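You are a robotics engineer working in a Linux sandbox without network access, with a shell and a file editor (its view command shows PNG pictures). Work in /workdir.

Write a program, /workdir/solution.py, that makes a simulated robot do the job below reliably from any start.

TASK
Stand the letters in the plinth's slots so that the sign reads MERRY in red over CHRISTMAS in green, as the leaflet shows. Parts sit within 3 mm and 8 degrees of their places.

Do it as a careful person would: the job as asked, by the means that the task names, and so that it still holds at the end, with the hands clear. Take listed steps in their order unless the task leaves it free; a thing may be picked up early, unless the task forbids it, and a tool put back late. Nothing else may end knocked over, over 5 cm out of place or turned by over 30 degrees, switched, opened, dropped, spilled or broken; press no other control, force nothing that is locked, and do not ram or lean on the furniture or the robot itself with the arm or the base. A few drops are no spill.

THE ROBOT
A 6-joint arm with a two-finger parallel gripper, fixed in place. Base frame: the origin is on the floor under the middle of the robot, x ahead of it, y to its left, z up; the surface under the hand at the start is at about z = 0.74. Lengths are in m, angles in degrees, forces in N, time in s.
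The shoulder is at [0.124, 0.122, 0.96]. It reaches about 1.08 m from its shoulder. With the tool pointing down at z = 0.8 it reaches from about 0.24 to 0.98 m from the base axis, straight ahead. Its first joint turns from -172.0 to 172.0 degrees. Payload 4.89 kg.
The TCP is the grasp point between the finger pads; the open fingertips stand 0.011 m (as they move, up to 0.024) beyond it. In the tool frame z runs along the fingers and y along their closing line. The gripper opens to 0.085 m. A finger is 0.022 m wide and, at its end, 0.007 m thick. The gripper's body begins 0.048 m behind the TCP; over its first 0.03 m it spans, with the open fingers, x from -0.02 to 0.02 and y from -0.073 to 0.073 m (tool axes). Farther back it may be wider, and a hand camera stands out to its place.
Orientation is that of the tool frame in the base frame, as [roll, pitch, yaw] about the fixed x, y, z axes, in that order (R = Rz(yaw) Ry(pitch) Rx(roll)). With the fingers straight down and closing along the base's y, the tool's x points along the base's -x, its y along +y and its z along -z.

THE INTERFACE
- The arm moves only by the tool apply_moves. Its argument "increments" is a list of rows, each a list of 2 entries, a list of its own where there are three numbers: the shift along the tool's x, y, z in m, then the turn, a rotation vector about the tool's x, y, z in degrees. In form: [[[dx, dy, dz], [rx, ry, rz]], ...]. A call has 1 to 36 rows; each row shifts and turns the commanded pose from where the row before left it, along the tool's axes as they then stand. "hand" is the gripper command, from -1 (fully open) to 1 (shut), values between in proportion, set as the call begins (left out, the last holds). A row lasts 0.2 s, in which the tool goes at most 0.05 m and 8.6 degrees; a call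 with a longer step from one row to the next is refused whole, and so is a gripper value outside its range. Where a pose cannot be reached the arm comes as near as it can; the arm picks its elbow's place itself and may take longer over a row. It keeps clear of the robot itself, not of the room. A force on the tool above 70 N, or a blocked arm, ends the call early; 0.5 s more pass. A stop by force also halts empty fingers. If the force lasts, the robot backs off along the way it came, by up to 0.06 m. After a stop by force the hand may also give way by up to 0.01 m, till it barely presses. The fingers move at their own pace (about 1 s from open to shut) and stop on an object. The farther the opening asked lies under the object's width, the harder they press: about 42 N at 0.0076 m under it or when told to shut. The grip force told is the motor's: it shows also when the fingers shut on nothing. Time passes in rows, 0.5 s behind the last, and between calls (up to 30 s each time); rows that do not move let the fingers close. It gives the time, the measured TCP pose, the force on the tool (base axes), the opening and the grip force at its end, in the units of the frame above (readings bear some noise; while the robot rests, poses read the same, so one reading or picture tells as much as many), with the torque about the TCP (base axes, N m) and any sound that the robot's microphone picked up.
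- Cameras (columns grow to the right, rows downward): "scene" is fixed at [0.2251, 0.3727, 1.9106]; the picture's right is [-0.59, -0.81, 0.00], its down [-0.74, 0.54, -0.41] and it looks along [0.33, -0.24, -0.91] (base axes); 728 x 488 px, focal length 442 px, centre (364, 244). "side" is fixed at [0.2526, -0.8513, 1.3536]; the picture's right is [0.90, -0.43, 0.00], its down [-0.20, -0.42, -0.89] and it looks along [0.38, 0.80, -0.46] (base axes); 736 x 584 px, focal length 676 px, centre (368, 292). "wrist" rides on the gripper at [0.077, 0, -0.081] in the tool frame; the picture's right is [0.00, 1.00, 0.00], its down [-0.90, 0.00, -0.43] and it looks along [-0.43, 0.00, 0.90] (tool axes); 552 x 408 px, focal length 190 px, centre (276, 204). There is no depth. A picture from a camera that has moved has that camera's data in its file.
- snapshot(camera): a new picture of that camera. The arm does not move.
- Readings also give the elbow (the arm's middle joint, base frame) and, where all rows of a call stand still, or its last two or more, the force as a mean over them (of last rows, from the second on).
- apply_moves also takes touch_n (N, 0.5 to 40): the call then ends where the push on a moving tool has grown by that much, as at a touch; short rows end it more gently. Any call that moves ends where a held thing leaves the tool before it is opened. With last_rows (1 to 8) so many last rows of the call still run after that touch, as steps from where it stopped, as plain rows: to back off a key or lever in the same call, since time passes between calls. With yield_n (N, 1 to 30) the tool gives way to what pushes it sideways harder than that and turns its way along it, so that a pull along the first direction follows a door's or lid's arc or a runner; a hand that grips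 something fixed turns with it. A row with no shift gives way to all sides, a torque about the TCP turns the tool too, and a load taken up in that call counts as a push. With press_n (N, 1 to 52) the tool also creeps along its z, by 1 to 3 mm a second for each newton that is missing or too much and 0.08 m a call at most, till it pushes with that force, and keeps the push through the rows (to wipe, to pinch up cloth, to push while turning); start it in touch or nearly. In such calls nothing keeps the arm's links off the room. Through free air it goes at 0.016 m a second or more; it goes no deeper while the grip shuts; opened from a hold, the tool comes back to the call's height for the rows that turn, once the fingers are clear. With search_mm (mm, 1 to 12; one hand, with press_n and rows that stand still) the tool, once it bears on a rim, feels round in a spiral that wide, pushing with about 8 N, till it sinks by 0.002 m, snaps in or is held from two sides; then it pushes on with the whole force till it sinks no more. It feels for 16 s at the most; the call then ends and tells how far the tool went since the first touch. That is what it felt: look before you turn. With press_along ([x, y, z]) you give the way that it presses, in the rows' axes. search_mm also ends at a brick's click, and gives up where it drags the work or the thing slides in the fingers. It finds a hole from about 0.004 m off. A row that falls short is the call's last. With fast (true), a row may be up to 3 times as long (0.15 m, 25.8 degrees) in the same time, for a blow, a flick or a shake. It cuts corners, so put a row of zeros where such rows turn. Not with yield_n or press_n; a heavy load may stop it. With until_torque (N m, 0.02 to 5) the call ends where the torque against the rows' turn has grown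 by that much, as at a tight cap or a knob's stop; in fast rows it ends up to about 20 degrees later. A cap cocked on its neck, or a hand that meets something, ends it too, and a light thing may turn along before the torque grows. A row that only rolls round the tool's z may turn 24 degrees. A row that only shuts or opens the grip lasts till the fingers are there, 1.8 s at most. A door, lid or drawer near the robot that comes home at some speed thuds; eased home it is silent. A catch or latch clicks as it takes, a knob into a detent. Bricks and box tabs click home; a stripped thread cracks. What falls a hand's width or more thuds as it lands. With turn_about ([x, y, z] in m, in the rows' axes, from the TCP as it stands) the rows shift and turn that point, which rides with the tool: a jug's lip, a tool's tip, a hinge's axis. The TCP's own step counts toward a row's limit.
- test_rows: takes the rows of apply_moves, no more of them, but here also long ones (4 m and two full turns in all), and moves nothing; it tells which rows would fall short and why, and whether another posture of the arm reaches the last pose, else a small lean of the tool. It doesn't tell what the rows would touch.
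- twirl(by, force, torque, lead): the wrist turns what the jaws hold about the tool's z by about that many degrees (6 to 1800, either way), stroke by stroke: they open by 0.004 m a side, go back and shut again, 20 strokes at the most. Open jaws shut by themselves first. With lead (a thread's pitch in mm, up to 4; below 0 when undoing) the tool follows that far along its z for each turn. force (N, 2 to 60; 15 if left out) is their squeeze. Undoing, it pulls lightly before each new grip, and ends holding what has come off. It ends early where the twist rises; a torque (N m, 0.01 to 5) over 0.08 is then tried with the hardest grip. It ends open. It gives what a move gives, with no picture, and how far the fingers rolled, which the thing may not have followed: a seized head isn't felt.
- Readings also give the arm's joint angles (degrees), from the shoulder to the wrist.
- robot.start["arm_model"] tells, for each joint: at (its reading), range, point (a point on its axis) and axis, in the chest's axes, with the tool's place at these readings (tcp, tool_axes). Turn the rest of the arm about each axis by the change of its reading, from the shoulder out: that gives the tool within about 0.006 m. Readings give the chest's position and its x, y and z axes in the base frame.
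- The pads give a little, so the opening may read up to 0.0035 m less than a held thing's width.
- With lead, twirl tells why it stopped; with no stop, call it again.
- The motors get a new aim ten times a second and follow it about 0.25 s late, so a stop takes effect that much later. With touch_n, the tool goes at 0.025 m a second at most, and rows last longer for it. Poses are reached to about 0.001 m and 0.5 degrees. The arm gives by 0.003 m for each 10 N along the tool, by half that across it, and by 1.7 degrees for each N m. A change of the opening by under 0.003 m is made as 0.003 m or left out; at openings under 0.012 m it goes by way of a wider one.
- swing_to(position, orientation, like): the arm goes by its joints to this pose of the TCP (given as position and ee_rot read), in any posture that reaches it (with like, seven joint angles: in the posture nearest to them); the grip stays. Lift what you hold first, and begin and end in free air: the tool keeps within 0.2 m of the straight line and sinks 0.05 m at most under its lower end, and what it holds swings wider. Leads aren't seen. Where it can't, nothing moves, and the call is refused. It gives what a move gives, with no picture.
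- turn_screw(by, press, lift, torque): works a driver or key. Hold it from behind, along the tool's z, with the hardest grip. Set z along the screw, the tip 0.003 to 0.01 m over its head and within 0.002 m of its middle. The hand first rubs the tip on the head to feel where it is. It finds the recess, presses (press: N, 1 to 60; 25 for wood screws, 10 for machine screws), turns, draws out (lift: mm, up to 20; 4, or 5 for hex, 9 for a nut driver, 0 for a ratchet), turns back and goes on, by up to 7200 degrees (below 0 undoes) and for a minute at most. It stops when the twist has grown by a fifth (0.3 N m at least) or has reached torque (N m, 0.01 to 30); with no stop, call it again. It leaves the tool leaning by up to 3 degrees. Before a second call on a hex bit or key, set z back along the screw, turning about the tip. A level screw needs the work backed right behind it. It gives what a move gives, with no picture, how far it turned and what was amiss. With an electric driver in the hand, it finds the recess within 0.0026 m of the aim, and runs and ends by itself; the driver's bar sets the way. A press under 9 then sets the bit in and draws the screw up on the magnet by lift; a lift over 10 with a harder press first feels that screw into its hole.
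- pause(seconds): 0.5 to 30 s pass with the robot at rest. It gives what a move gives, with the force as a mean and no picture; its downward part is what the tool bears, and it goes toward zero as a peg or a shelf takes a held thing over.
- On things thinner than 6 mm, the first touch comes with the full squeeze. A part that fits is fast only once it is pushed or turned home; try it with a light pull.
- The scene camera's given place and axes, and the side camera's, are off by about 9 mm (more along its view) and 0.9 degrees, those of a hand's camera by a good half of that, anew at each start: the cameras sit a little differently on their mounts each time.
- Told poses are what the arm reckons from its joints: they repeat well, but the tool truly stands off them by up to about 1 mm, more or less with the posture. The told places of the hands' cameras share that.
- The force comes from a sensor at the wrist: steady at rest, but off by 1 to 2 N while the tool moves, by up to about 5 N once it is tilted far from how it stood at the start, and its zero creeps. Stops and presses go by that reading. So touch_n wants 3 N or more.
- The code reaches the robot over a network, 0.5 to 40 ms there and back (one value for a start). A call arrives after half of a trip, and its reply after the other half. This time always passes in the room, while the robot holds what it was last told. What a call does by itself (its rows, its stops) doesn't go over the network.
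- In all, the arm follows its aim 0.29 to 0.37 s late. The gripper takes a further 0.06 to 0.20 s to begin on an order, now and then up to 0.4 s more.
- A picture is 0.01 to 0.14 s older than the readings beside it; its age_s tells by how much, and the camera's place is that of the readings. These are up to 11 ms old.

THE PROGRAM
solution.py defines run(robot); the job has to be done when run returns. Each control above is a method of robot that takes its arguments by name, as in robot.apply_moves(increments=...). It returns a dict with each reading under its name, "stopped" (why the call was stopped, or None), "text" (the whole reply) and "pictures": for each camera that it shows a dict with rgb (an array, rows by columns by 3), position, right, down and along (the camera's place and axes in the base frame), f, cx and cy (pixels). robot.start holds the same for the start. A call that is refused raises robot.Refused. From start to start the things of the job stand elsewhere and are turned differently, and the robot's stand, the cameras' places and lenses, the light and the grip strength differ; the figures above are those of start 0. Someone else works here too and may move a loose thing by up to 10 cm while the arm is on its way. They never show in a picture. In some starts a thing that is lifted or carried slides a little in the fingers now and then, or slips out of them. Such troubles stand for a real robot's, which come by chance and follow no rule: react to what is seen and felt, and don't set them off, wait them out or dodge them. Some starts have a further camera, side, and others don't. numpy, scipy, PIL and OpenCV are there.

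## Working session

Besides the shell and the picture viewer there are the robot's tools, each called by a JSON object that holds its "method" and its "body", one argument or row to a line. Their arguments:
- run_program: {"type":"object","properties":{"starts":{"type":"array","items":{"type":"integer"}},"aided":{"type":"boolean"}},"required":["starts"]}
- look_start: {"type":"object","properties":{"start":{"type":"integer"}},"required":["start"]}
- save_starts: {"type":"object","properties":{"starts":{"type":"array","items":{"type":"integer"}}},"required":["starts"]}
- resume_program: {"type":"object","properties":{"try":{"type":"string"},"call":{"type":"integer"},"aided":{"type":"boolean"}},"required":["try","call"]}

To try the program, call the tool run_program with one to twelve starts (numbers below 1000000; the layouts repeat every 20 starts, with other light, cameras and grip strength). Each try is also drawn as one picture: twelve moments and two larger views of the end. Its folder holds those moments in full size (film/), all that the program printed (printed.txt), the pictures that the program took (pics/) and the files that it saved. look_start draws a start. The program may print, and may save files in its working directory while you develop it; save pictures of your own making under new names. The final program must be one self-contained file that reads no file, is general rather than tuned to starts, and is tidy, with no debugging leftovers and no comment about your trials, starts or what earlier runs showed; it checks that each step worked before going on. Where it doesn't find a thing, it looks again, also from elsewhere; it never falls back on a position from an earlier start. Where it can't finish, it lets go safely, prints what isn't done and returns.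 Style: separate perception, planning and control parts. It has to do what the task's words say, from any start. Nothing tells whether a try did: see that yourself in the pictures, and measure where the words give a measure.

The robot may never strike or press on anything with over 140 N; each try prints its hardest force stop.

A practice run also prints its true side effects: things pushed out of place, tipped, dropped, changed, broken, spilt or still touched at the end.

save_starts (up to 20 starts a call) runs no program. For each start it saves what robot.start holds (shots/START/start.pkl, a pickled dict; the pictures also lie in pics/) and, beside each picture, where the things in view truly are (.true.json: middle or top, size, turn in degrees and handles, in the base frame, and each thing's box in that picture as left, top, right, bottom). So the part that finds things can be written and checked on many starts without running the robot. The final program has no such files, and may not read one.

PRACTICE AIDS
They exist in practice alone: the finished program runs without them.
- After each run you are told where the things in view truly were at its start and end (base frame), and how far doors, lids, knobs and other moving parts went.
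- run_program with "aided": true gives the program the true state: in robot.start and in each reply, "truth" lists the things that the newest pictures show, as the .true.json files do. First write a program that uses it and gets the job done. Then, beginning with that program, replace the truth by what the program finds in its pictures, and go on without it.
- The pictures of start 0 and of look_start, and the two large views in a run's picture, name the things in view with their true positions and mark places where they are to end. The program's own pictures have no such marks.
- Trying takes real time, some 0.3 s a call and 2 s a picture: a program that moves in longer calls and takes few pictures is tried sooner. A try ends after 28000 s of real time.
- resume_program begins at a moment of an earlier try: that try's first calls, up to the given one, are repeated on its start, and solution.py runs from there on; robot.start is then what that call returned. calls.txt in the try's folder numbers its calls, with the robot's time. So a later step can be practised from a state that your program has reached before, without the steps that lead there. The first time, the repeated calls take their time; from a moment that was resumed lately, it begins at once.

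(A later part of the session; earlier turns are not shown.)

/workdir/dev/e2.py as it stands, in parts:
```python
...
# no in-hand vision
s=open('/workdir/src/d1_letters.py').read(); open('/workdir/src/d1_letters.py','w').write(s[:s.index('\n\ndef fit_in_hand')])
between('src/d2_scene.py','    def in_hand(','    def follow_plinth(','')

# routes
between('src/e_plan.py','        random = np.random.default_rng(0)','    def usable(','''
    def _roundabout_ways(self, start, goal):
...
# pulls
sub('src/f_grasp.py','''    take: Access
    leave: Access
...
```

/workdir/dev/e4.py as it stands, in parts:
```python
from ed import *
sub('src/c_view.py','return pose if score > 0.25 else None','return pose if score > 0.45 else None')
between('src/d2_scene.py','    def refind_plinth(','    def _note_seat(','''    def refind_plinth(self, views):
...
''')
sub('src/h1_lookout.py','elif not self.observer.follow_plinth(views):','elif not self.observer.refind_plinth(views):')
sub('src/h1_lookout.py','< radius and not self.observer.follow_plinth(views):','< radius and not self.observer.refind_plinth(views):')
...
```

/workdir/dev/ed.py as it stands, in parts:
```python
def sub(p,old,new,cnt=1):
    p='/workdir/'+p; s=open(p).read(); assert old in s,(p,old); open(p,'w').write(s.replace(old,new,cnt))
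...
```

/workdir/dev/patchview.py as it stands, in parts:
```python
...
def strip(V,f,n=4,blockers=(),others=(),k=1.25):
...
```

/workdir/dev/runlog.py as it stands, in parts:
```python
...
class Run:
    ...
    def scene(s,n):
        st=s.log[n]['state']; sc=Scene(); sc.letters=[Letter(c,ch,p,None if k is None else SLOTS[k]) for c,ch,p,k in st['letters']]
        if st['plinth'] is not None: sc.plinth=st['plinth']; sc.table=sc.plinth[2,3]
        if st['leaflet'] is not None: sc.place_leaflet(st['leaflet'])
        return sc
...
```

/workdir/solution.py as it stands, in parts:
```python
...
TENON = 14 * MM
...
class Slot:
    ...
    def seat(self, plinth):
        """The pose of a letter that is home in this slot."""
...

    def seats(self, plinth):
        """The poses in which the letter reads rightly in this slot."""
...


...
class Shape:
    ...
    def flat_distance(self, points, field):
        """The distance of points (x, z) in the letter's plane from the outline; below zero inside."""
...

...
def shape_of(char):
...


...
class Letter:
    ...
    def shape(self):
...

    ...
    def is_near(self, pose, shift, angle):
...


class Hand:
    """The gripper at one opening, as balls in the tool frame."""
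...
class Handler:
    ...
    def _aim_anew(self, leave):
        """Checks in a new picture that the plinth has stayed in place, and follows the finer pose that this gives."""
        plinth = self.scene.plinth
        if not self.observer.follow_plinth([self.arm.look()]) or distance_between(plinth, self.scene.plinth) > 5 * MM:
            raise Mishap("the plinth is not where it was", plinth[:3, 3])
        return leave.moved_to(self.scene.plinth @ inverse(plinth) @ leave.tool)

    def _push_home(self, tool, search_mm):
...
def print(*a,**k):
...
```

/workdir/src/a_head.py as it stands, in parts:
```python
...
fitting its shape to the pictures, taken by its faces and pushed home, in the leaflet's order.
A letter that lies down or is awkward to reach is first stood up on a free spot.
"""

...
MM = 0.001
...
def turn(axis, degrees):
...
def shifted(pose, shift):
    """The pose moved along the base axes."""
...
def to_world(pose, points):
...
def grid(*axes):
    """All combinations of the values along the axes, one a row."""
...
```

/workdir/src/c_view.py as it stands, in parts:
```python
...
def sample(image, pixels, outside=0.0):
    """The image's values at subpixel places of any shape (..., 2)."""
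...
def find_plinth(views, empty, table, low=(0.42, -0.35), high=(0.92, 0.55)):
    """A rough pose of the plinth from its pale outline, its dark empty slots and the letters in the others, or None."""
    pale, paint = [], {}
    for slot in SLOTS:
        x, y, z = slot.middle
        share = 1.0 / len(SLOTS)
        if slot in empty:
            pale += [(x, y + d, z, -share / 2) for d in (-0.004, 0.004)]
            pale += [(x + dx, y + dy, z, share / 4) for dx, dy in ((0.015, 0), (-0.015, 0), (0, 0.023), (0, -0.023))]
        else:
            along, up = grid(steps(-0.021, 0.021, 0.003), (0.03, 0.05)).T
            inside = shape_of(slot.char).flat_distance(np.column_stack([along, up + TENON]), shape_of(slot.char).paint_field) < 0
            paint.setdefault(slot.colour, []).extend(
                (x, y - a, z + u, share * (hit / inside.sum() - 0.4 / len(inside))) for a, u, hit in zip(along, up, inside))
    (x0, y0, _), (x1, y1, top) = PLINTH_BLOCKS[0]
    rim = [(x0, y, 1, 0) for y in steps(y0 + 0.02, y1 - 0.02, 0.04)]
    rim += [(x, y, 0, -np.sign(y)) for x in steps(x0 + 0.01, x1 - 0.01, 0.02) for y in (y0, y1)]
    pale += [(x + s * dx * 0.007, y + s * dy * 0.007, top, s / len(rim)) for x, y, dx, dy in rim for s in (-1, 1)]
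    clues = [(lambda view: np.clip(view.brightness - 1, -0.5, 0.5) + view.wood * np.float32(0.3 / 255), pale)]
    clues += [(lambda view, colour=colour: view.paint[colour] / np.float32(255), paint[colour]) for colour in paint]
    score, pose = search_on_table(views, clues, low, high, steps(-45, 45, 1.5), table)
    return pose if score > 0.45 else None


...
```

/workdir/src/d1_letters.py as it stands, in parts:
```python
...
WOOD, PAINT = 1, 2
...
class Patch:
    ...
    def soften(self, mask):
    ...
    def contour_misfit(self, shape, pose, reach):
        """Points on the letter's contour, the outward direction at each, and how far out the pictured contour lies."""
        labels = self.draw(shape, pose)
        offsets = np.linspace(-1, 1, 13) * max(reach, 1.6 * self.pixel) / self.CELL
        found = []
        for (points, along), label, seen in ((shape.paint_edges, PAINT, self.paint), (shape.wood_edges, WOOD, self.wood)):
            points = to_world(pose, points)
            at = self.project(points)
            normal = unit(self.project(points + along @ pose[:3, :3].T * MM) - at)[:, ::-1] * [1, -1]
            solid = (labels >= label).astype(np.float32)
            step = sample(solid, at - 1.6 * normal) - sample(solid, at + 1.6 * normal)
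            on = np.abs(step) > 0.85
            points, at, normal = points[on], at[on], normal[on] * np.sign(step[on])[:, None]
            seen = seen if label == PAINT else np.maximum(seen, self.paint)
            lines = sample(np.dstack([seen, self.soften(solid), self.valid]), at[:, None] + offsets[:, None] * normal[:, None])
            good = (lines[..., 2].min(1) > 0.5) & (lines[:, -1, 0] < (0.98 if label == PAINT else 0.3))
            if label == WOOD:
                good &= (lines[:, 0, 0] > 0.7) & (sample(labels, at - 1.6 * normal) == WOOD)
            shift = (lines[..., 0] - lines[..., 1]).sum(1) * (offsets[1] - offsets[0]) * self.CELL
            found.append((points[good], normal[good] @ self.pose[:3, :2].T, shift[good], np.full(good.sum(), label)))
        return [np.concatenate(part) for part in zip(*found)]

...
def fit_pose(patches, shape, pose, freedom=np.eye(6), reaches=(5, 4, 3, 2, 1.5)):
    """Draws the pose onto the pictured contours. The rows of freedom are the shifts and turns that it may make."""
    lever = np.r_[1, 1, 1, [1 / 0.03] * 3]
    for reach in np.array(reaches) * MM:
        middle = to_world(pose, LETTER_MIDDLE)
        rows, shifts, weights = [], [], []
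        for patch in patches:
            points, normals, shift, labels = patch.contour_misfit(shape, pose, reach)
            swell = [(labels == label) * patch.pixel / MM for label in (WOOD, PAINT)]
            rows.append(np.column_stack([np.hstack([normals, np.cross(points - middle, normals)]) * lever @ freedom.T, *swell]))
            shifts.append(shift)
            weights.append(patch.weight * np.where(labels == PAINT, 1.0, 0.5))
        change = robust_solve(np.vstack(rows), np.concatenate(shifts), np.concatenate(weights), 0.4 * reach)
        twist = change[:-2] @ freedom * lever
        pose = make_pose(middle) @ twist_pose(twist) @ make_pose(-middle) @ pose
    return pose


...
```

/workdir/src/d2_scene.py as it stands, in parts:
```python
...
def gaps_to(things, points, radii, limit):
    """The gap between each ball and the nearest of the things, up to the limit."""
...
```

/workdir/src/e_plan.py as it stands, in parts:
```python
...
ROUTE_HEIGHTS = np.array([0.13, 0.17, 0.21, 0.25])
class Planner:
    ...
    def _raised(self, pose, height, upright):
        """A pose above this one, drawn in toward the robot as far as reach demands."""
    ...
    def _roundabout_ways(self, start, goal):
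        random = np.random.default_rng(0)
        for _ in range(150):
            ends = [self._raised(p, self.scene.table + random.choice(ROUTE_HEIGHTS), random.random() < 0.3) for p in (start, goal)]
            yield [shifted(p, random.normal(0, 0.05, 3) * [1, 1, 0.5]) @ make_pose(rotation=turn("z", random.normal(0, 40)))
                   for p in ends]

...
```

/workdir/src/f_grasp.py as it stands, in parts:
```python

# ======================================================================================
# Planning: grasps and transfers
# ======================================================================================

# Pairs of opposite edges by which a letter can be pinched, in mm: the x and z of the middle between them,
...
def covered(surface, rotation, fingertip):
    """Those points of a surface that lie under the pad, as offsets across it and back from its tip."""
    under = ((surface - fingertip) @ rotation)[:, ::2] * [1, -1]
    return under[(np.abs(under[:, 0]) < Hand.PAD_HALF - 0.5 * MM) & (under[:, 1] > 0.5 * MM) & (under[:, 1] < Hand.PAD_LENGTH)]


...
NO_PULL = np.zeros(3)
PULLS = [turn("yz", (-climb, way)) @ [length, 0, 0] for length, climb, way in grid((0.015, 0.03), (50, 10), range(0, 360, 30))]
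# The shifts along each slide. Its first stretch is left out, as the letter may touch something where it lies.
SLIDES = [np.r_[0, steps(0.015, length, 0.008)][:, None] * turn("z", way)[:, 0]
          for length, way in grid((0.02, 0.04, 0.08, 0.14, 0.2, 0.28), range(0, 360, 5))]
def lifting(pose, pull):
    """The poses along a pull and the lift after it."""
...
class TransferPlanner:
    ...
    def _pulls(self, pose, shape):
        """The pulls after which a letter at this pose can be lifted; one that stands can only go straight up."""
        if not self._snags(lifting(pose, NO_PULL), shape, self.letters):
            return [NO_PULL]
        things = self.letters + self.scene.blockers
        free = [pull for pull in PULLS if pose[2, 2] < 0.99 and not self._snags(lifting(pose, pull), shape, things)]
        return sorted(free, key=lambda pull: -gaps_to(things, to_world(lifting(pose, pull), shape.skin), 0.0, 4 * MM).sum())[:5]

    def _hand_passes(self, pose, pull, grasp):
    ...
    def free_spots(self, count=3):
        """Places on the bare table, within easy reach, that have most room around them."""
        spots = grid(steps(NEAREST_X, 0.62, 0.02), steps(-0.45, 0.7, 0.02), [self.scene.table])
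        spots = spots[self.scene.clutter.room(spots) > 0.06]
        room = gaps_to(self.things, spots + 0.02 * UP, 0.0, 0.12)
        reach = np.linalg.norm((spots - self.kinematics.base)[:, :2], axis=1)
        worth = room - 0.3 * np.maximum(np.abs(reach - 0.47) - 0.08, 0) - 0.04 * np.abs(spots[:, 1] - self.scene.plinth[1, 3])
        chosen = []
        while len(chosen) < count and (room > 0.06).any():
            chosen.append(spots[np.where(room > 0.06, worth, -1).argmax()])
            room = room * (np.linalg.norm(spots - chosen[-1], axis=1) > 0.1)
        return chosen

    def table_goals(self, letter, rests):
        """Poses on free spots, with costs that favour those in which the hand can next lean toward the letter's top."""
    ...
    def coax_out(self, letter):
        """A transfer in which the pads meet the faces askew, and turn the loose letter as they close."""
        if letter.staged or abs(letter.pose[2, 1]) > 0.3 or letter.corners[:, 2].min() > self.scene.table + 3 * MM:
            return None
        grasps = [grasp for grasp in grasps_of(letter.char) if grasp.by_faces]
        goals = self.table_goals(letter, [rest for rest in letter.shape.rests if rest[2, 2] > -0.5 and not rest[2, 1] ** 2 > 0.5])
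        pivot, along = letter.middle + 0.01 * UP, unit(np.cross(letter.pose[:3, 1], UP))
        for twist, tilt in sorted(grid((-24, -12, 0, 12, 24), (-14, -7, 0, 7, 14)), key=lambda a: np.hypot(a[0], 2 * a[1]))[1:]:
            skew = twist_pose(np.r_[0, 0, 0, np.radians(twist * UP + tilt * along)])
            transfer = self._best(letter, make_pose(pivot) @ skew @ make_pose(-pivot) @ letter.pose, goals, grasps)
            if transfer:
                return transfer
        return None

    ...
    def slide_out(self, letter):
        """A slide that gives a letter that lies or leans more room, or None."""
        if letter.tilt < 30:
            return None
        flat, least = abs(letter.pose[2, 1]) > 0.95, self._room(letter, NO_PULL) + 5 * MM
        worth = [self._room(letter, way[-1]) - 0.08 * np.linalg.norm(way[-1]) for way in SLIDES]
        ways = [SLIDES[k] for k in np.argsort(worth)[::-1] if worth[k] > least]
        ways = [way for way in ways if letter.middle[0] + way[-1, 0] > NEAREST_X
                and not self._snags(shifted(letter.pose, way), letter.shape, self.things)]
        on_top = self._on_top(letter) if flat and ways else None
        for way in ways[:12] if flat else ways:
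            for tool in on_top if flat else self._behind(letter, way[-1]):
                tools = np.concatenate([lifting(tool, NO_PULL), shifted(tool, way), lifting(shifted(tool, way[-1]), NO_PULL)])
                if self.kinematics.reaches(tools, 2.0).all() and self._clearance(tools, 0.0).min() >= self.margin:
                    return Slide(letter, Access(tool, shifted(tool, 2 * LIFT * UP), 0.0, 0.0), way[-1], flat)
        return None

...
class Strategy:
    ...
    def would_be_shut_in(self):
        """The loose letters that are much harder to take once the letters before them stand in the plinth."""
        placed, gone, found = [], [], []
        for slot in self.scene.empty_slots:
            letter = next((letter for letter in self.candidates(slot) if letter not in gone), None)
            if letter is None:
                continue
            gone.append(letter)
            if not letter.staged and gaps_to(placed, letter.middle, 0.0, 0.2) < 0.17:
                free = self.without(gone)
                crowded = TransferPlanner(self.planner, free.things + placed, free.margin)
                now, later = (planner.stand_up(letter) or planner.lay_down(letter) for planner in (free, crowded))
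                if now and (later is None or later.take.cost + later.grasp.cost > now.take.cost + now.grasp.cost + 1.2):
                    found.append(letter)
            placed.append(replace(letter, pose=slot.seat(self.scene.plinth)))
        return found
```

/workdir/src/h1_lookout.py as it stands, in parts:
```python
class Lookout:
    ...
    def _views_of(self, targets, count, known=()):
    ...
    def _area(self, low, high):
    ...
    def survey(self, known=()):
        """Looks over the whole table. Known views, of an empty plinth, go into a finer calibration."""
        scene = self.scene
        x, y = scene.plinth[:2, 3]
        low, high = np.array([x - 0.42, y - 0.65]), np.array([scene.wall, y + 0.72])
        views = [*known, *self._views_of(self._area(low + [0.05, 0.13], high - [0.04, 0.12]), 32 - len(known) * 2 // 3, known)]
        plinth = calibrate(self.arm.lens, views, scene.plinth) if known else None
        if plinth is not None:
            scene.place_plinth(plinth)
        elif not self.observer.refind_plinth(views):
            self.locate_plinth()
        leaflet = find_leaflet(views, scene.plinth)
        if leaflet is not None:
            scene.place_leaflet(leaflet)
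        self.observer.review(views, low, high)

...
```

```bash
cd /workdir/dev; cat > e.py <<'EOF'
from ed import *
import glob
sub('src/c_view.py','''            inside = shape_of(slot.char).flat_distance(np.column_stack([along, up + TENON]), shape_of(slot.char).paint_field) < 0
''','''            shape = shape_of(slot.char)
            inside = shape.flat_distance(np.column_stack([along, up + TENON]), shape.paint_field) < 0
''')
sub('src/d1_letters.py','''            lines = sample(np.dstack([seen, self.soften(solid), self.valid]), at[:, None] + offsets[:, None] * normal[:, None])
''','''            layers = np.dstack([seen, self.soften(solid), self.valid])
            lines = sample(layers, at[:, None] + offsets[:, None] * normal[:, None])
''')
sub('src/d1_letters.py','''            rows.append(np.column_stack([np.hstack([normals, np.cross(points - middle, normals)]) * lever @ freedom.T, *swell]))
''','''            gains = np.hstack([normals, np.cross(points - middle, normals)]) * lever @ freedom.T
            rows.append(np.column_stack([gains, *swell]))
''')
sub('src/d2_scene.py','''        for slot in self.scene.empty_slots:
            if str(slot) == str(letter) and any(letter.is_near(seat, 3.5 * MM, 10) for seat in slot.seats(self.scene.plinth)):
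                letter.slot, letter.pose = slot, slot.seat(self.scene.plinth)
''','''        plinth = self.scene.plinth
        for slot in self.scene.empty_slots:
            if str(slot) == str(letter) and any(letter.is_near(seat, 3.5 * MM, 10) for seat in slot.seats(plinth)):
                letter.slot, letter.pose = slot, slot.seat(plinth)
''')
sub('src/e_plan.py','''            ends = [self._raised(p, self.scene.table + random.choice(ROUTE_HEIGHTS), random.random() < 0.3) for p in (start, goal)]
''','''            ends = [self._raised(p, self.scene.table + random.choice(ROUTE_HEIGHTS), random.random() < 0.3)
                    for p in (start, goal)]
''')
sub('src/f_grasp.py','''    return under[(np.abs(under[:, 0]) < Hand.PAD_HALF - 0.5 * MM) & (under[:, 1] > 0.5 * MM) & (under[:, 1] < Hand.PAD_LENGTH)]
''','''    across, back = under.T
    return under[(np.abs(across) < Hand.PAD_HALF - 0.5 * MM) & (back > 0.5 * MM) & (back < Hand.PAD_LENGTH)]
''')
sub('src/f_grasp.py','''PULLS = [turn("yz", (-climb, way)) @ [length, 0, 0] for length, climb, way in grid((0.015, 0.03), (50, 10), range(0, 360, 30))]
''','''PULLS = [turn("yz", (-climb, way)) @ [length, 0, 0]
         for length, climb, way in grid((0.015, 0.03), (50, 10), range(0, 360, 30))]
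''')
sub('src/f_grasp.py','''        return sorted(free, key=lambda pull: -gaps_to(things, to_world(lifting(pose, pull), shape.skin), 0.0, 4 * MM).sum())[:5]
''','''        free.sort(key=lambda pull: -gaps_to(things, to_world(lifting(pose, pull), shape.skin), 0.0, 4 * MM).sum())
        return free[:5]
''')
sub('src/f_grasp.py','''        worth = room - 0.3 * np.maximum(np.abs(reach - 0.47) - 0.08, 0) - 0.04 * np.abs(spots[:, 1] - self.scene.plinth[1, 3])
''','''        aside = np.abs(spots[:, 1] - self.scene.plinth[1, 3])
        worth = room - 0.3 * np.maximum(np.abs(reach - 0.47) - 0.08, 0) - 0.04 * aside
''')
sub('src/f_grasp.py','''        goals = self.table_goals(letter, [rest for rest in letter.shape.rests if rest[2, 2] > -0.5 and not rest[2, 1] ** 2 > 0.5])
''','''        rests = [rest for rest in letter.shape.rests if rest[2, 2] > -0.5 and abs(rest[2, 1]) < 0.7]
        goals = self.table_goals(letter, rests)
''')
sub('src/f_grasp.py','''        for twist, tilt in sorted(grid((-24, -12, 0, 12, 24), (-14, -7, 0, 7, 14)), key=lambda a: np.hypot(a[0], 2 * a[1]))[1:]:
''','''        skews = sorted(grid((-24, -12, 0, 12, 24), (-14, -7, 0, 7, 14)), key=lambda a: np.hypot(a[0], 2 * a[1]))
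        for twist, tilt in skews[1:]:
''')
sub('src/f_grasp.py','''                tools = np.concatenate([lifting(tool, NO_PULL), shifted(tool, way), lifting(shifted(tool, way[-1]), NO_PULL)])
''','''                along = shifted(tool, way)
                tools = np.concatenate([lifting(tool, NO_PULL), along, lifting(along[-1], NO_PULL)])
''')
sub('src/h1_lookout.py','''        views = [*known, *self._views_of(self._area(low + [0.05, 0.13], high - [0.04, 0.12]), 32 - len(known) * 2 // 3, known)]
''','''        targets = self._area(low + [0.05, 0.13], high - [0.04, 0.12])
        views = [*known, *self._views_of(targets, 32 - len(known) * 2 // 3, known)]
''')
sub('src/a_head.py','''A letter that lies down or is awkward to reach is first stood up on a free spot.
''','''A letter that lies down or is awkward to reach is first stood up on a free spot. After a step that
fails, the robot looks again and plans anew; at the end it checks the whole sign.
''')
sub('src/d1_letters.py','''# ======================================================================================


WOOD, PAINT''','''# ======================================================================================

WOOD, PAINT''')
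files=sorted(glob.glob('/workdir/src/*.py'))
for f in files:
    t=open(f).read().strip('\n')+'\n'
    open(f,'w').write(t+('' if 'z_main' in f else '\n\n'))
EOF
python3 e.py; cd ..; ./build.sh; awk 'length>125{print FILENAME":"FNR": "length}' solution.py; python3 - <<'EOF'
import re
s=open('/workdir/solution.py').read()
print(re.findall(r'\n{4,}.{0,40}',s)); import ast; ast.parse(s)
for i,l in enumerate(s.splitlines()):
    if '#' in l and '====' not in l: print(i+1,l.strip()[:170])
EOF
```

```text
[]
23 # Geometry
135 # The shapes of the parts and of the hand
138 # A letter's frame: x along the reading direction, y from its front to its back, z up from the tenon's end.
149 # The sign's rows, each with its place in the plinth's frame: x to the back, z up from the table.
157 # The leaflet's frame lies in the middle of its lower edge, with x to the back.
205 # The centre lines of the strokes, in mm.
334 slot: Slot = None  # that it is home in
335 views: tuple = ()  # that show it in this pose
336 staged: bool = False  # whether it has been put on a free spot
381 # Bars from one point (y, z) to another, with their radius and half their extent along x, in mm.
416 # Perception: pictures, the camera's calibration, the plinth and the leaflet
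725 # Perception: the letters
730 HEAP_SIZE = 4000  # points; a larger lump of paint is not a letter
1067 # Perception: the scene as a whole
1150 self.heaps = np.zeros((0, 3))  # points of large things that are as red as the letters
1151 self.failed_grasps = []  # poses of the tool
1319 # Planning: reach, clearance, routes and viewpoints
1469 # The ways to try, each with its margin and with how fast the gap has to widen to that from the ends.
1470 # What is held gets more room if there is any, as it may slide down in the fingers.
1568 # Planning: grasps and transfers
1571 # Pairs of opposite edges by which a letter can be pinched, in mm: the x and z of the middle between them,
1572 # their distance and their length.
1588 pose: np.ndarray  # of the tool, in the letter's frame
1632 # The fingertip's leading corner goes just short of the far face, or else well beyond the edge.
1677 pull: np.ndarray  # the shift that frees the gripped letter before it is lifted
1697 NEAREST_X = 0.34  # to the robot at which a letter is left
1701 # The shifts along each slide. Its first stretch is left out, as the letter may touch something where it lies.
1793 # The camera sees most when it is on the side where the row is still empty.
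2009 # Control
2232 self.letter = None  # that the hand holds
2234 self.unloaded = 0.0  # the upward force that the wrist felt before it took the letter
2306 # The pads centre the letter between them; along them it is gripped where the tool has really come to.
2384 # A letter that topples on the rim sinks too, but it turns the hand with it.
2410 # The job
2485 except Exception as error:  # whatever it is, the hand has to let go safely
```

```bash
cd /workdir; sleep 420; cat dev/o1.txt dev/o2.txt | cut -c1-260
```

```text
0 True 15s green I: table t0 E8 lean 45/45 c1.4,0.0,0.0 | green I: slot F lean 0/0 c0.3,0.0,1.8 | green M: table t0 E38 lean 22/60 c1.0,0.0,0.0
1 True 13s green H: table t0 E32 lean 25/60 c1.0,0.0,0.0 | green I: slot F lean 0/0 c0.3,0.0,1.8
2 True 11s green I: slot F lean 0/0 c0.3,0.0,1.8
3 True 19s green I: slot F lean 0/0 c0.3,0.0,1.8 | green A: table t0 E40 lean 15/15 c1.3,0.0,0.0
4 True 12s red R: table t0 F lean 33/60 c2.2,0.8,0.0
5 True 12s green I: slot F lean 0/0 c0.3,0.0,1.8 | green S: table t0 F lean 30/30 c2.3,1.3,0.0
6 True 16s green R: table t0 F lean 19/75 c0.3,0.0,0.0 | green I: slot F lean 0/0 c0.3,0.0,1.8
7 True 18s green I: slot F lean 0/0 c0.3,0.0,1.8
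8 True 12s green I: slot F lean 0/0 c0.3,0.0,1.8
9 True 16s green I: slot F lean 0/0 c0.3,0.0,1.8
10 True 17s green I: slot F lean 0/0 c0.3,0.0,1.8 | green S: slot F lean 15/15 c0.6,1.9,0.0
11 True 11s green I: slot F lean 0/0 c0.3,0.0,1.8
12 True 15s green I: table t90 E73 lean 0/0 c2.0,1.5,0.0 | green I: table t0 E8 lean 45/45 c1.4,0.0,0.0 | green I: slot F lean 0/0 c0.3,0.0,1.8
13 True 14s red E: table t96 F lean 5/6 c0.7,1.7,0.0 | green I: slot F lean 0/0 c0.3,0.0,1.8 | green S: table t0 F lean 17/15 c1.4,1.1,0.0
14 True 15s green I: slot F lean 0/0 c0.3,0.0,1.8
15 True 13s green I: slot F lean 0/0 c0.3,0.0,1.8
16 True 12s red R: table t0 E40 lean 45/45 c1.5,0.0,0.0
17 True 16s green R: table t0 E31 lean 15/15 c1.0,0.0,0.0 | green I: slot F lean 0/0 c0.3,0.0,1.8 | green S: slot F lean 30/30 c0.1,0.0,1.8
18 True 13s green H: table t0 E32 lean 30/30 c1.0,0.8,0.0 | green I: slot F lean 0/0 c0.3,0.0,1.8 | green A: table t90 E73 lean 0/0 c2.0,0.0,0.0 | green A: table t0 E40 lean 45/45 c1.5,0.0,0.0
19 True 14s red E: table t0 F lean 35/60 c2.2,0.6,0.0 | green I: slot F lean 0/0 c0.3,0.0,1.8 | green T: table t0 E40 lean 15/15 c1.5,0.0,0.0 | green A: table t107 F lean 1/2 c0.1,0.0,0.0 | green S: table t0 F lean 0/0 c0.0,0.0,0.0
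```

{"method": "run_program", "body": {
  "starts": [66,67,68,69,70,71,72,73,74,75]
}}

```text
start 66: the program ran to its end; ended at 849 s after 393 calls; force stops 0; side effects: none; picture: runs/023_start66/film.png
truly, at the start (base frame, m): red letter m middle [0.835, 0.422, 0.776], turned -78.0 degrees; red letter e middle [0.496, 0.116, 0.776], turned 140.0 degrees; red letter r middle [0.532, 0.035, 0.776], turned 53.0 degrees; red letter r middle [0.569, -0.246, 0.782], turned -95.0 degrees; red letter y middle [0.879, -0.204, 0.776], turned 12.0 degrees; green letter c middle [0.466, 0.218, 0.776], turned 88.0 degrees; green letter h middle [0.87, 0.508, 0.776], turned -89.0 degrees; green letter r middle [0.777, -0.287, 0.759], turned -8.0 degrees; green letter i middle [0.421, -0.301, 0.776], turned -131.0 degrees; green letter s middle [0.746, 0.004, 0.776], turned -58.0 degrees; green letter t middle [0.523, 0.277, 0.776], turned -4.0 degrees; green letter m middle [0.345, 0.294, 0.776], turned -15.0 degrees; green letter a middle [0.85, -0.154, 0.776], turned 169.0 degrees; green letter s middle [0.773, 0.465, 0.776], turned -174.0 degrees; dark letter holder middle [0.602, -0.213, 0.75], turned -95.0 degrees; red christmas t-shirt middle [0.625, -0.406, 0.782], its own corners (two of the hem, then the upper outer ends) [[0.618, -0.334, 0.746], [0.636, -0.404, 0.745], [0.524, -0.449, 0.745], [0.705, -0.354, 0.745]], the middle of its top edge [0.61, -0.465, 0.751], 18% lying open
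truly, at the end (base frame, m): red letter m middle [0.674, 0.202, 0.844], turned 90.0 degrees; red letter e middle [0.674, 0.156, 0.844], turned -90.0 degrees; red letter r middle [0.674, 0.064, 0.844], turned -90.0 degrees; red letter r middle [0.674, 0.11, 0.844], turned -90.0 degrees; red letter y middle [0.674, 0.018, 0.844], turned -90.0 degrees; green letter c middle [0.598, 0.294, 0.788], turned -90.0 degrees; green letter h middle [0.598, 0.248, 0.788], turned 90.0 degrees; green letter r middle [0.598, 0.202, 0.788], turned -90.0 degrees; green letter i middle [0.598, 0.156, 0.788], turned -90.0 degrees; green letter s middle [0.598, -0.074, 0.788], turned -90.0 degrees; green letter t middle [0.598, 0.064, 0.788], turned 90.0 degrees; green letter m middle [0.598, 0.018, 0.788], turned 90.0 degrees; green letter a middle [0.598, -0.028, 0.788], turned -90.0 degrees; green letter s middle [0.598, 0.11, 0.788], turned -90.0 degrees; stepped sign plinth middle [0.634, 0.11, 0.781], turned -90.0 degrees; green letter n middle [0.524, 0.404, 0.782], turned -90.0 degrees
The sign reads MERRY CHRISTMAS.

start 67: the program ran to its end; ended at 761 s after 367 calls; force stops 0; side effects: none; picture: runs/023_start67/film.png
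truly, at the start (base frame, m): red letter m middle [0.903, 0.387, 0.776], turned 158.0 degrees; red letter e middle [0.928, -0.369, 0.776], turned -26.0 degrees; red letter r middle [0.488, -0.205, 0.776], turned 112.0 degrees; red letter r middle [0.887, -0.207, 0.776], turned 112.0 degrees; red letter y middle [0.818, -0.198, 0.776], turned 178.0 degrees; green letter c middle [0.874, 0.487, 0.776], turned 32.0 degrees; green letter h middle [0.569, 0.108, 0.776], turned 85.0 degrees; green letter r middle [0.827, -0.266, 0.776], turned -154.0 degrees; green letter i middle [0.484, -0.319, 0.776], turned -2.0 degrees; green letter s middle [0.499, 0.348, 0.776], turned -110.0 degrees; green letter t middle [0.433, 0.255, 0.776], turned -114.0 degrees; green letter m middle [0.797, 0.081, 0.776], turned 102.0 degrees; green letter a middle [0.87, -0.325, 0.776], turned 89.0 degrees; green letter s middle [0.513, 0.452, 0.776], turned 161.0 degrees; stepped sign plinth middle [0.684, 0.06, 0.781], turned -90.0 degrees; red letter o middle [0.754, -0.234, 0.782], turned -90.0 degrees
truly, at the end (base frame, m): red letter m middle [0.724, 0.153, 0.844], turned 90.0 degrees; red letter e middle [0.724, 0.106, 0.844], turned -90.0 degrees; red letter r middle [0.724, 0.015, 0.844], turned -90.0 degrees; red letter r middle [0.724, 0.06, 0.844], turned -90.0 degrees; red letter y middle [0.724, -0.031, 0.844], turned -90.0 degrees; green letter c middle [0.648, 0.244, 0.788], turned -90.0 degrees; green letter h middle [0.648, 0.199, 0.788], turned 90.0 degrees; green letter r middle [0.648, 0.153, 0.788], turned -90.0 degrees; green letter i middle [0.648, 0.106, 0.788], turned -90.0 degrees; green letter s middle [0.648, -0.123, 0.788], turned -90.0 degrees; green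 letter t middle [0.648, 0.015, 0.788], turned -90.0 degrees; green letter m middle [0.648, -0.032, 0.788], turned 90.0 degrees; green letter a middle [0.648, -0.078, 0.788], turned 90.0 degrees; green letter s middle [0.648, 0.061, 0.788], turned -90.0 degrees; stepped sign plinth middle [0.684, 0.06, 0.781], turned -90.0 degrees; green letter n middle [0.591, 0.339, 0.782], turned -90.0 degrees
The sign reads MERRY CHRISTMAS.

start 68: the program ran to its end; ended at 760 s after 366 calls; force stops 0; side effects: none; picture: runs/023_start68/film.png
truly, at the start (base frame, m): red letter m middle [0.584, 0.551, 0.776], turned 76.0 degrees; red letter e middle [0.584, -0.184, 0.782], turned -90.0 degrees; red letter r middle [0.491, -0.054, 0.776], turned -147.0 degrees; red letter r middle [0.584, -0.256, 0.782], turned -90.0 degrees; red letter y middle [0.808, -0.157, 0.776], turned 178.0 degrees; green letter c middle [0.523, 0.593, 0.776], turned -105.0 degrees; green letter h middle [0.48, 0.535, 0.776], turned 16.0 degrees; green letter r middle [0.82, -0.299, 0.776], turned 158.0 degrees; green letter i middle [0.441, -0.236, 0.776], turned -131.0 degrees; green letter s middle [0.409, 0.281, 0.776], turned 171.0 degrees; green letter t middle [0.526, 0.258, 0.776], turned 110.0 degrees; green letter m middle [0.826, 0.46, 0.776], turned -49.0 degrees; green letter a middle [0.644, -0.184, 0.782], turned -90.0 degrees; green letter s middle [0.845, 0.402, 0.776], turned 87.0 degrees; red letter o middle [0.704, -0.184, 0.782], turned -90.0 degrees; dark letter holder middle [0.614, -0.22, 0.75], turned -90.0 degrees
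truly, at the end (base frame, m): red letter m middle [0.674, 0.202, 0.844], turned -90.0 degrees; red letter e middle [0.674, 0.157, 0.844], turned -90.0 degrees; red letter r middle [0.674, 0.064, 0.844], turned -90.0 degrees; red letter r middle [0.674, 0.11, 0.844], turned -90.0 degrees; red letter y middle [0.674, 0.018, 0.844], turned -90.0 degrees; green letter c middle [0.598, 0.294, 0.788], turned -90.0 degrees; green letter h middle [0.598, 0.248, 0.788], turned 90.0 degrees; green letter r middle [0.598, 0.202, 0.788], turned -90.0 degrees; green letter i middle [0.598, 0.156, 0.788], turned -90.0 degrees; green letter s middle [0.598, 0.11, 0.788], turned -90.0 degrees; green letter t middle [0.598, 0.064, 0.788], turned 90.0 degrees; green letter m middle [0.598, 0.018, 0.788], turned -90.0 degrees; green letter a middle [0.598, -0.028, 0.788], turned -90.0 degrees; green letter s middle [0.598, -0.074, 0.788], turned -90.0 degrees; stepped sign plinth middle [0.634, 0.11, 0.781], turned -90.0 degrees; green letter n middle [0.524, 0.404, 0.782], turned -90.0 degrees
The sign reads MERRY CHRISTMAS.

start 69: the program ran to its end; ended at 801 s after 370 calls; force stops 0; side effects: none; picture: runs/023_start69/film.png
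truly, at the start (base frame, m): red letter m middle [0.731, 0.18, 0.776], turned 73.0 degrees; red letter e middle [0.415, -0.366, 0.776], turned -130.0 degrees; red letter r middle [0.448, -0.108, 0.776], turned 126.0 degrees; red letter r middle [0.901, -0.207, 0.776], turned 12.0 degrees; red letter y middle [0.801, -0.247, 0.776], turned -79.0 degrees; green letter c middle [0.808, 0.339, 0.776], turned 82.0 degrees; green letter h middle [0.798, 0.429, 0.776], turned -155.0 degrees; green letter r middle [0.739, -0.148, 0.776], turned -127.0 degrees; green letter i middle [0.645, -0.187, 0.776], turned 7.0 degrees; green letter s middle [0.544, 0.524, 0.776], turned 107.0 degrees; green letter t middle [0.607, 0.493, 0.776], turned -19.0 degrees; green letter m middle [0.359, 0.354, 0.776], turned 157.0 degrees; green letter a middle [0.792, -0.309, 0.776], turned -16.0 degrees; green letter s middle [0.513, 0.167, 0.776], turned 170.0 degrees; green letter n middle [0.524, 0.354, 0.782], turned -90.0 degrees; pale letter holder middle [0.614, 0.39, 0.75], turned -90.0 degrees
truly, at the end (base frame, m): red letter m middle [0.673, 0.152, 0.844], turned -90.0 degrees; red letter e middle [0.674, 0.106, 0.844], turned -90.0 degrees; red letter r middle [0.673, 0.06, 0.844], turned -90.0 degrees; red letter r middle [0.673, 0.014, 0.844], turned -90.0 degrees; red letter y middle [0.673, -0.032, 0.844], turned -90.0 degrees; green letter c middle [0.598, 0.244, 0.788], turned -90.0 degrees; green letter h middle [0.598, 0.198, 0.788], turned -90.0 degrees; green letter r middle [0.598, 0.152, 0.788], turned -90.0 degrees; green letter i middle [0.597, 0.106, 0.788], turned 90.0 degrees; green letter s middle [0.598, 0.06, 0.788], turned -90.0 degrees; green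 letter t middle [0.597, 0.014, 0.788], turned 90.0 degrees; green letter m middle [0.597, -0.032, 0.788], turned 90.0 degrees; green letter a middle [0.597, -0.078, 0.788], turned 90.0 degrees; green letter s middle [0.597, -0.124, 0.788], turned -90.0 degrees; stepped sign plinth middle [0.633, 0.06, 0.781], turned -90.0 degrees; green letter n middle [0.524, 0.354, 0.782], turned -90.0 degrees
The sign reads MERRY CHRISTMAS.

start 70: the program ran to its end; ended at 841 s after 384 calls; force stops 0; side effects: none; picture: runs/023_start70/film.png
truly, at the start (base frame, m): red letter m middle [0.438, 0.474, 0.776], turned 140.0 degrees; red letter e middle [0.808, -0.253, 0.776], turned -70.0 degrees; red letter r middle [0.429, -0.024, 0.776], turned -39.0 degrees; red letter r middle [0.584, -0.206, 0.782], turned -90.0 degrees; red letter y middle [0.852, -0.181, 0.776], turned 110.0 degrees; green letter c middle [0.456, 0.266, 0.776], turned -165.0 degrees; green letter h middle [0.447, 0.61, 0.776], turned -29.0 degrees; green letter r middle [0.704, -0.206, 0.782], turned -90.0 degrees; green letter i middle [0.449, -0.192, 0.776], turned -168.0 degrees; green letter s middle [0.725, 0.263, 0.776], turned -98.0 degrees; green letter t middle [0.55, 0.632, 0.776], turned 163.0 degrees; green letter m middle [0.52, 0.202, 0.776], turned -140.0 degrees; green letter a middle [0.644, -0.134, 0.782], turned -90.0 degrees; green letter s middle [0.767, 0.507, 0.776], turned 53.0 degrees; green letter n middle [0.519, 0.455, 0.782], turned -85.0 degrees
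truly, at the end (base frame, m): red letter m middle [0.674, 0.252, 0.844], turned 90.0 degrees; red letter e middle [0.674, 0.206, 0.844], turned -90.0 degrees; red letter r middle [0.674, 0.114, 0.844], turned -90.0 degrees; red letter r middle [0.674, 0.16, 0.844], turned -90.0 degrees; red letter y middle [0.674, 0.068, 0.844], turned -90.0 degrees; green letter c middle [0.598, 0.345, 0.788], turned -90.0 degrees; green letter h middle [0.598, 0.299, 0.788], turned 90.0 degrees; green letter r middle [0.598, 0.252, 0.788], turned -90.0 degrees; green letter i middle [0.598, 0.206, 0.788], turned -90.0 degrees; green letter s middle [0.598, -0.024, 0.788], turned -90.0 degrees; green letter t middle [0.598, 0.114, 0.788], turned 90.0 degrees; green letter m middle [0.598, 0.069, 0.788], turned -90.0 degrees; green letter a middle [0.598, 0.022, 0.788], turned 90.0 degrees; green letter s middle [0.598, 0.16, 0.788], turned -90.0 degrees; stepped sign plinth middle [0.634, 0.16, 0.781], turned -90.0 degrees; red letter o middle [0.704, -0.134, 0.782], turned -90.0 degrees
The sign reads MERRY CHRISTMAS.

start 71: the program ran to its end; ended at 922 s after 431 calls; force stops 0; side effects: none; picture: runs/023_start71/film.png
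truly, at the start (base frame, m): red letter m middle [0.85, 0.36, 0.776], turned 38.0 degrees; red letter e middle [0.858, -0.294, 0.776], turned 94.0 degrees; red letter r middle [0.502, -0.223, 0.776], turned -166.0 degrees; red letter r middle [0.584, -0.406, 0.782], turned -90.0 degrees; red letter y middle [0.805, -0.449, 0.776], turned 96.0 degrees; green letter c middle [0.345, 0.19, 0.776], turned 120.0 degrees; green letter h middle [0.796, 0.233, 0.776], turned -66.0 degrees; green letter r middle [0.426, -0.39, 0.758], turned 3.0 degrees; green letter i middle [0.524, -0.406, 0.782], turned -90.0 degrees; green letter s middle [0.519, 0.034, 0.776], turned -163.0 degrees; green letter t middle [0.471, 0.271, 0.776], turned 21.0 degrees; green letter m middle [0.87, 0.276, 0.776], turned -123.0 degrees; green letter a middle [0.826, -0.352, 0.776], turned -138.0 degrees; green letter s middle [0.444, -0.004, 0.776], turned -16.0 degrees; red christmas t-shirt middle [0.625, -0.556, 0.782], its own corners (two of the hem, then the upper outer ends) [[0.618, -0.484, 0.746], [0.636, -0.554, 0.745], [0.525, -0.599, 0.745], [0.705, -0.503, 0.745]], the middle of its top edge [0.61, -0.614, 0.751], 18% lying open; dark letter holder middle [0.614, -0.37, 0.75], turned -90.0 degrees
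truly, at the end (base frame, m): red letter m middle [0.674, 0.053, 0.844], turned 90.0 degrees; red letter e middle [0.674, 0.006, 0.844], turned -90.0 degrees; red letter r middle [0.674, -0.085, 0.844], turned -90.0 degrees; red letter r middle [0.674, -0.04, 0.844], turned -90.0 degrees; red letter y middle [0.674, -0.131, 0.844], turned -90.0 degrees; green letter c middle [0.598, 0.145, 0.788], turned -90.0 degrees; green letter h middle [0.598, 0.098, 0.788], turned 90.0 degrees; green letter r middle [0.598, 0.052, 0.788], turned -90.0 degrees; green letter i middle [0.598, 0.007, 0.788], turned -90.0 degrees; green letter s middle [0.598, -0.039, 0.788], turned -90.0 degrees; green letter t middle [0.598, -0.086, 0.788], turned 90.0 degrees; green letter m middle [0.598, -0.132, 0.788], turned 90.0 degrees; green letter a middle [0.598, -0.178, 0.788], turned -90.0 degrees; green letter s middle [0.598, -0.223, 0.788], turned -90.0 degrees; green letter n middle [0.524, 0.254, 0.782], turned -90.0 degrees; stepped sign plinth middle [0.634, -0.04, 0.781], turned -90.0 degrees
Trying again: the green M slipped out of the fingers.
The sign reads MERRY CHRISTMAS.

start 72: the program ran to its end; ended at 868 s after 402 calls; force stops 0; side effects: none; picture: runs/023_start72/film.png
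truly, at the start (base frame, m): red letter m middle [0.788, 0.075, 0.776], turned 38.0 degrees; red letter e middle [0.892, -0.266, 0.776], turned 68.0 degrees; red letter r middle [0.539, -0.218, 0.776], turned -166.0 degrees; red letter r middle [0.455, -0.367, 0.776], turned -172.0 degrees; red letter y middle [0.795, -0.09, 0.776], turned 173.0 degrees; green letter c middle [0.457, 0.189, 0.776], turned 133.0 degrees; green letter h middle [0.875, 0.249, 0.776], turned -164.0 degrees; green letter r middle [0.793, -0.147, 0.776], turned 60.0 degrees; green letter i middle [0.726, -0.228, 0.746], turned -90.0 degrees; green letter s middle [0.542, 0.082, 0.776], turned 86.0 degrees; green letter t middle [0.929, 0.312, 0.776], turned 144.0 degrees; green letter m middle [0.491, 0.32, 0.776], turned -46.0 degrees; green letter a middle [0.856, -0.346, 0.776], turned 93.0 degrees; green letter s middle [0.521, 0.238, 0.776], turned -21.0 degrees; green letter n middle [0.574, 0.304, 0.782], turned -90.0 degrees; pale letter holder middle [0.664, 0.34, 0.75], turned -90.0 degrees
truly, at the end (base frame, m): red letter m middle [0.724, 0.102, 0.844], turned 90.0 degrees; red letter e middle [0.724, 0.056, 0.844], turned -90.0 degrees; red letter r middle [0.724, 0.01, 0.844], turned -90.0 degrees; red letter r middle [0.724, -0.036, 0.844], turned -90.0 degrees; red letter y middle [0.724, -0.082, 0.844], turned -90.0 degrees; green letter c middle [0.648, 0.194, 0.788], turned -90.0 degrees; green letter h middle [0.648, 0.148, 0.788], turned -90.0 degrees; green letter r middle [0.648, 0.102, 0.788], turned -90.0 degrees; green letter i middle [0.648, 0.056, 0.788], turned -90.0 degrees; green letter s middle [0.648, 0.01, 0.788], turned -90.0 degrees; green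 letter t middle [0.648, -0.036, 0.788], turned 90.0 degrees; green letter m middle [0.648, -0.082, 0.788], turned 90.0 degrees; green letter a middle [0.648, -0.128, 0.788], turned -90.0 degrees; green letter s middle [0.648, -0.174, 0.788], turned -90.0 degrees; green letter n middle [0.574, 0.304, 0.782], turned -90.0 degrees; stepped sign plinth middle [0.684, 0.01, 0.781], turned -90.0 degrees
The sign reads MERRY CHRISTMAS.

start 73: the program ran to its end; ended at 874 s after 403 calls; force stops 0; side effects: none; picture: runs/023_start73/film.png
truly, at the start (base frame, m): red letter m middle [0.588, 0.293, 0.776], turned -118.0 degrees; red letter e middle [0.872, -0.091, 0.758], turned 43.0 degrees; red letter r middle [0.58, -0.04, 0.776], turned -95.0 degrees; red letter r middle [0.534, -0.268, 0.776], turned -93.0 degrees; red letter y middle [0.872, -0.195, 0.776], turned -49.0 degrees; green letter c middle [0.894, 0.52, 0.776], turned 90.0 degrees; green letter h middle [0.559, 0.58, 0.776], turned 108.0 degrees; green letter r middle [0.719, -0.076, 0.776], turned -176.0 degrees; green letter i middle [0.889, -0.113, 0.776], turned 12.0 degrees; green letter s middle [0.833, 0.338, 0.776], turned 127.0 degrees; green letter t middle [0.617, 0.373, 0.776], turned 54.0 degrees; green letter m middle [0.529, 0.315, 0.776], turned -177.0 degrees; green letter a middle [0.851, 0.024, 0.776], turned 92.0 degrees; green letter s middle [0.949, 0.424, 0.776], turned -138.0 degrees; dark letter holder middle [0.714, -0.17, 0.75], turned -90.0 degrees; red letter o middle [0.804, -0.134, 0.782], turned -90.0 degrees
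truly, at the end (base frame, m): red letter m middle [0.774, 0.252, 0.844], turned -90.0 degrees; red letter e middle [0.774, 0.206, 0.844], turned -90.0 degrees; red letter r middle [0.774, 0.16, 0.844], turned -90.0 degrees; red letter r middle [0.774, 0.114, 0.844], turned -90.0 degrees; red letter y middle [0.774, 0.068, 0.844], turned 90.0 degrees; green letter c middle [0.698, 0.344, 0.788], turned -90.0 degrees; green letter h middle [0.698, 0.298, 0.788], turned 90.0 degrees; green letter r middle [0.698, 0.252, 0.788], turned -90.0 degrees; green letter i middle [0.698, 0.206, 0.788], turned 89.0 degrees; green letter s middle [0.698, 0.16, 0.788], turned -90.0 degrees; green letter t middle [0.698, 0.114, 0.788], turned 90.0 degrees; green letter m middle [0.698, 0.068, 0.788], turned -90.0 degrees; green letter a middle [0.698, 0.022, 0.788], turned 90.0 degrees; green letter s middle [0.698, -0.024, 0.788], turned -90.0 degrees; stepped sign plinth middle [0.734, 0.16, 0.781], turned -90.0 degrees; red letter o middle [0.804, -0.134, 0.782], turned -90.0 degrees
The sign reads MERRY CHRISTMAS.

start 74: the program ran to its end; ended at 808 s after 365 calls; force stops 0; side effects: none; picture: runs/023_start74/film.png
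truly, at the start (base frame, m): red letter m middle [0.734, 0.271, 0.776], turned 171.0 degrees; red letter e middle [0.846, -0.266, 0.776], turned -159.0 degrees; red letter r middle [0.467, -0.165, 0.776], turned 107.0 degrees; red letter r middle [0.584, -0.256, 0.782], turned -90.0 degrees; red letter y middle [0.644, -0.256, 0.782], turned -90.0 degrees; green letter c middle [0.441, 0.217, 0.776], turned -105.0 degrees; green letter h middle [0.504, 0.291, 0.776], turned -40.0 degrees; green letter r middle [0.745, 0.002, 0.776], turned -98.0 degrees; green letter i middle [0.46, -0.261, 0.776], turned 108.0 degrees; green letter s middle [0.41, 0.446, 0.776], turned 78.0 degrees; green letter t middle [0.462, 0.55, 0.776], turned -180.0 degrees; green letter m middle [0.454, 0.364, 0.776], turned -105.0 degrees; green letter a middle [0.785, -0.141, 0.776], turned -97.0 degrees; green letter s middle [0.796, 0.438, 0.776], turned -123.0 degrees; green letter n middle [0.542, 0.423, 0.782], turned -90.0 degrees; pale letter holder middle [0.632, 0.46, 0.75], turned -90.0 degrees
truly, at the end (base frame, m): red letter m middle [0.674, 0.202, 0.844], turned -90.0 degrees; red letter e middle [0.674, 0.156, 0.844], turned -90.0 degrees; red letter r middle [0.674, 0.064, 0.844], turned -90.0 degrees; red letter r middle [0.674, 0.11, 0.844], turned -90.0 degrees; red letter y middle [0.674, 0.018, 0.844], turned 90.0 degrees; green letter c middle [0.598, 0.294, 0.788], turned -90.0 degrees; green letter h middle [0.598, 0.248, 0.788], turned 90.0 degrees; green letter r middle [0.598, 0.202, 0.788], turned -90.0 degrees; green letter i middle [0.598, 0.156, 0.788], turned -90.0 degrees; green letter s middle [0.598, -0.074, 0.788], turned -90.0 degrees; green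 letter t middle [0.598, 0.064, 0.788], turned -90.0 degrees; green letter m middle [0.598, 0.018, 0.788], turned -90.0 degrees; green letter a middle [0.598, -0.028, 0.788], turned 90.0 degrees; green letter s middle [0.598, 0.11, 0.788], turned -90.0 degrees; stepped sign plinth middle [0.634, 0.11, 0.781], turned -90.0 degrees; green letter n middle [0.542, 0.423, 0.782], turned -90.0 degrees
The sign reads MERRY CHRISTMAS.

start 75: the program ran to its end; ended at 792 s after 368 calls; force stops 0; side effects: none; picture: runs/023_start75/film.png
truly, at the start (base frame, m): red letter m middle [0.525, 0.183, 0.776], turned 5.0 degrees; red letter e middle [0.874, -0.202, 0.776], turned 83.0 degrees; red letter r middle [0.514, -0.054, 0.776], turned -64.0 degrees; red letter r middle [0.829, -0.278, 0.776], turned -133.0 degrees; red letter y middle [0.562, -0.132, 0.776], turned 163.0 degrees; green letter c middle [0.683, 0.531, 0.776], turned 31.0 degrees; green letter h middle [0.464, 0.213, 0.776], turned 27.0 degrees; green letter r middle [0.842, -0.143, 0.776], turned 112.0 degrees; green letter i middle [0.432, -0.361, 0.776], turned -98.0 degrees; green letter s middle [0.446, 0.269, 0.776], turned -98.0 degrees; green letter t middle [0.831, 0.491, 0.776], turned -35.0 degrees; green letter m middle [0.515, 0.122, 0.776], turned -66.0 degrees; green letter a middle [0.644, -0.184, 0.782], turned -90.0 degrees; green letter s middle [0.457, 0.322, 0.776], turned 17.0 degrees; dark letter holder middle [0.614, -0.22, 0.75], turned -90.0 degrees; red letter o middle [0.704, -0.184, 0.782], turned -90.0 degrees
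truly, at the end (base frame, m): red letter m middle [0.674, 0.203, 0.844], turned 90.0 degrees; red letter e middle [0.674, 0.156, 0.844], turned -90.0 degrees; red letter r middle [0.674, 0.064, 0.844], turned -90.0 degrees; red letter r middle [0.674, 0.11, 0.844], turned -90.0 degrees; red letter y middle [0.674, 0.018, 0.844], turned -90.0 degrees; green letter c middle [0.598, 0.294, 0.788], turned -90.0 degrees; green letter h middle [0.598, 0.248, 0.788], turned 90.0 degrees; green letter r middle [0.598, 0.202, 0.788], turned -90.0 degrees; green letter i middle [0.598, 0.156, 0.788], turned 90.0 degrees; green letter s middle [0.598, 0.11, 0.788], turned -90.0 degrees; green letter t middle [0.598, 0.064, 0.788], turned 90.0 degrees; green letter m middle [0.598, 0.018, 0.788], turned -90.0 degrees; green letter a middle [0.598, -0.028, 0.788], turned 90.0 degrees; green letter s middle [0.598, -0.074, 0.788], turned -90.0 degrees; stepped sign plinth middle [0.634, 0.11, 0.781], turned -90.0 degrees; green letter n middle [0.524, 0.404, 0.782], turned -90.0 degrees
The sign reads MERRY CHRISTMAS.
```

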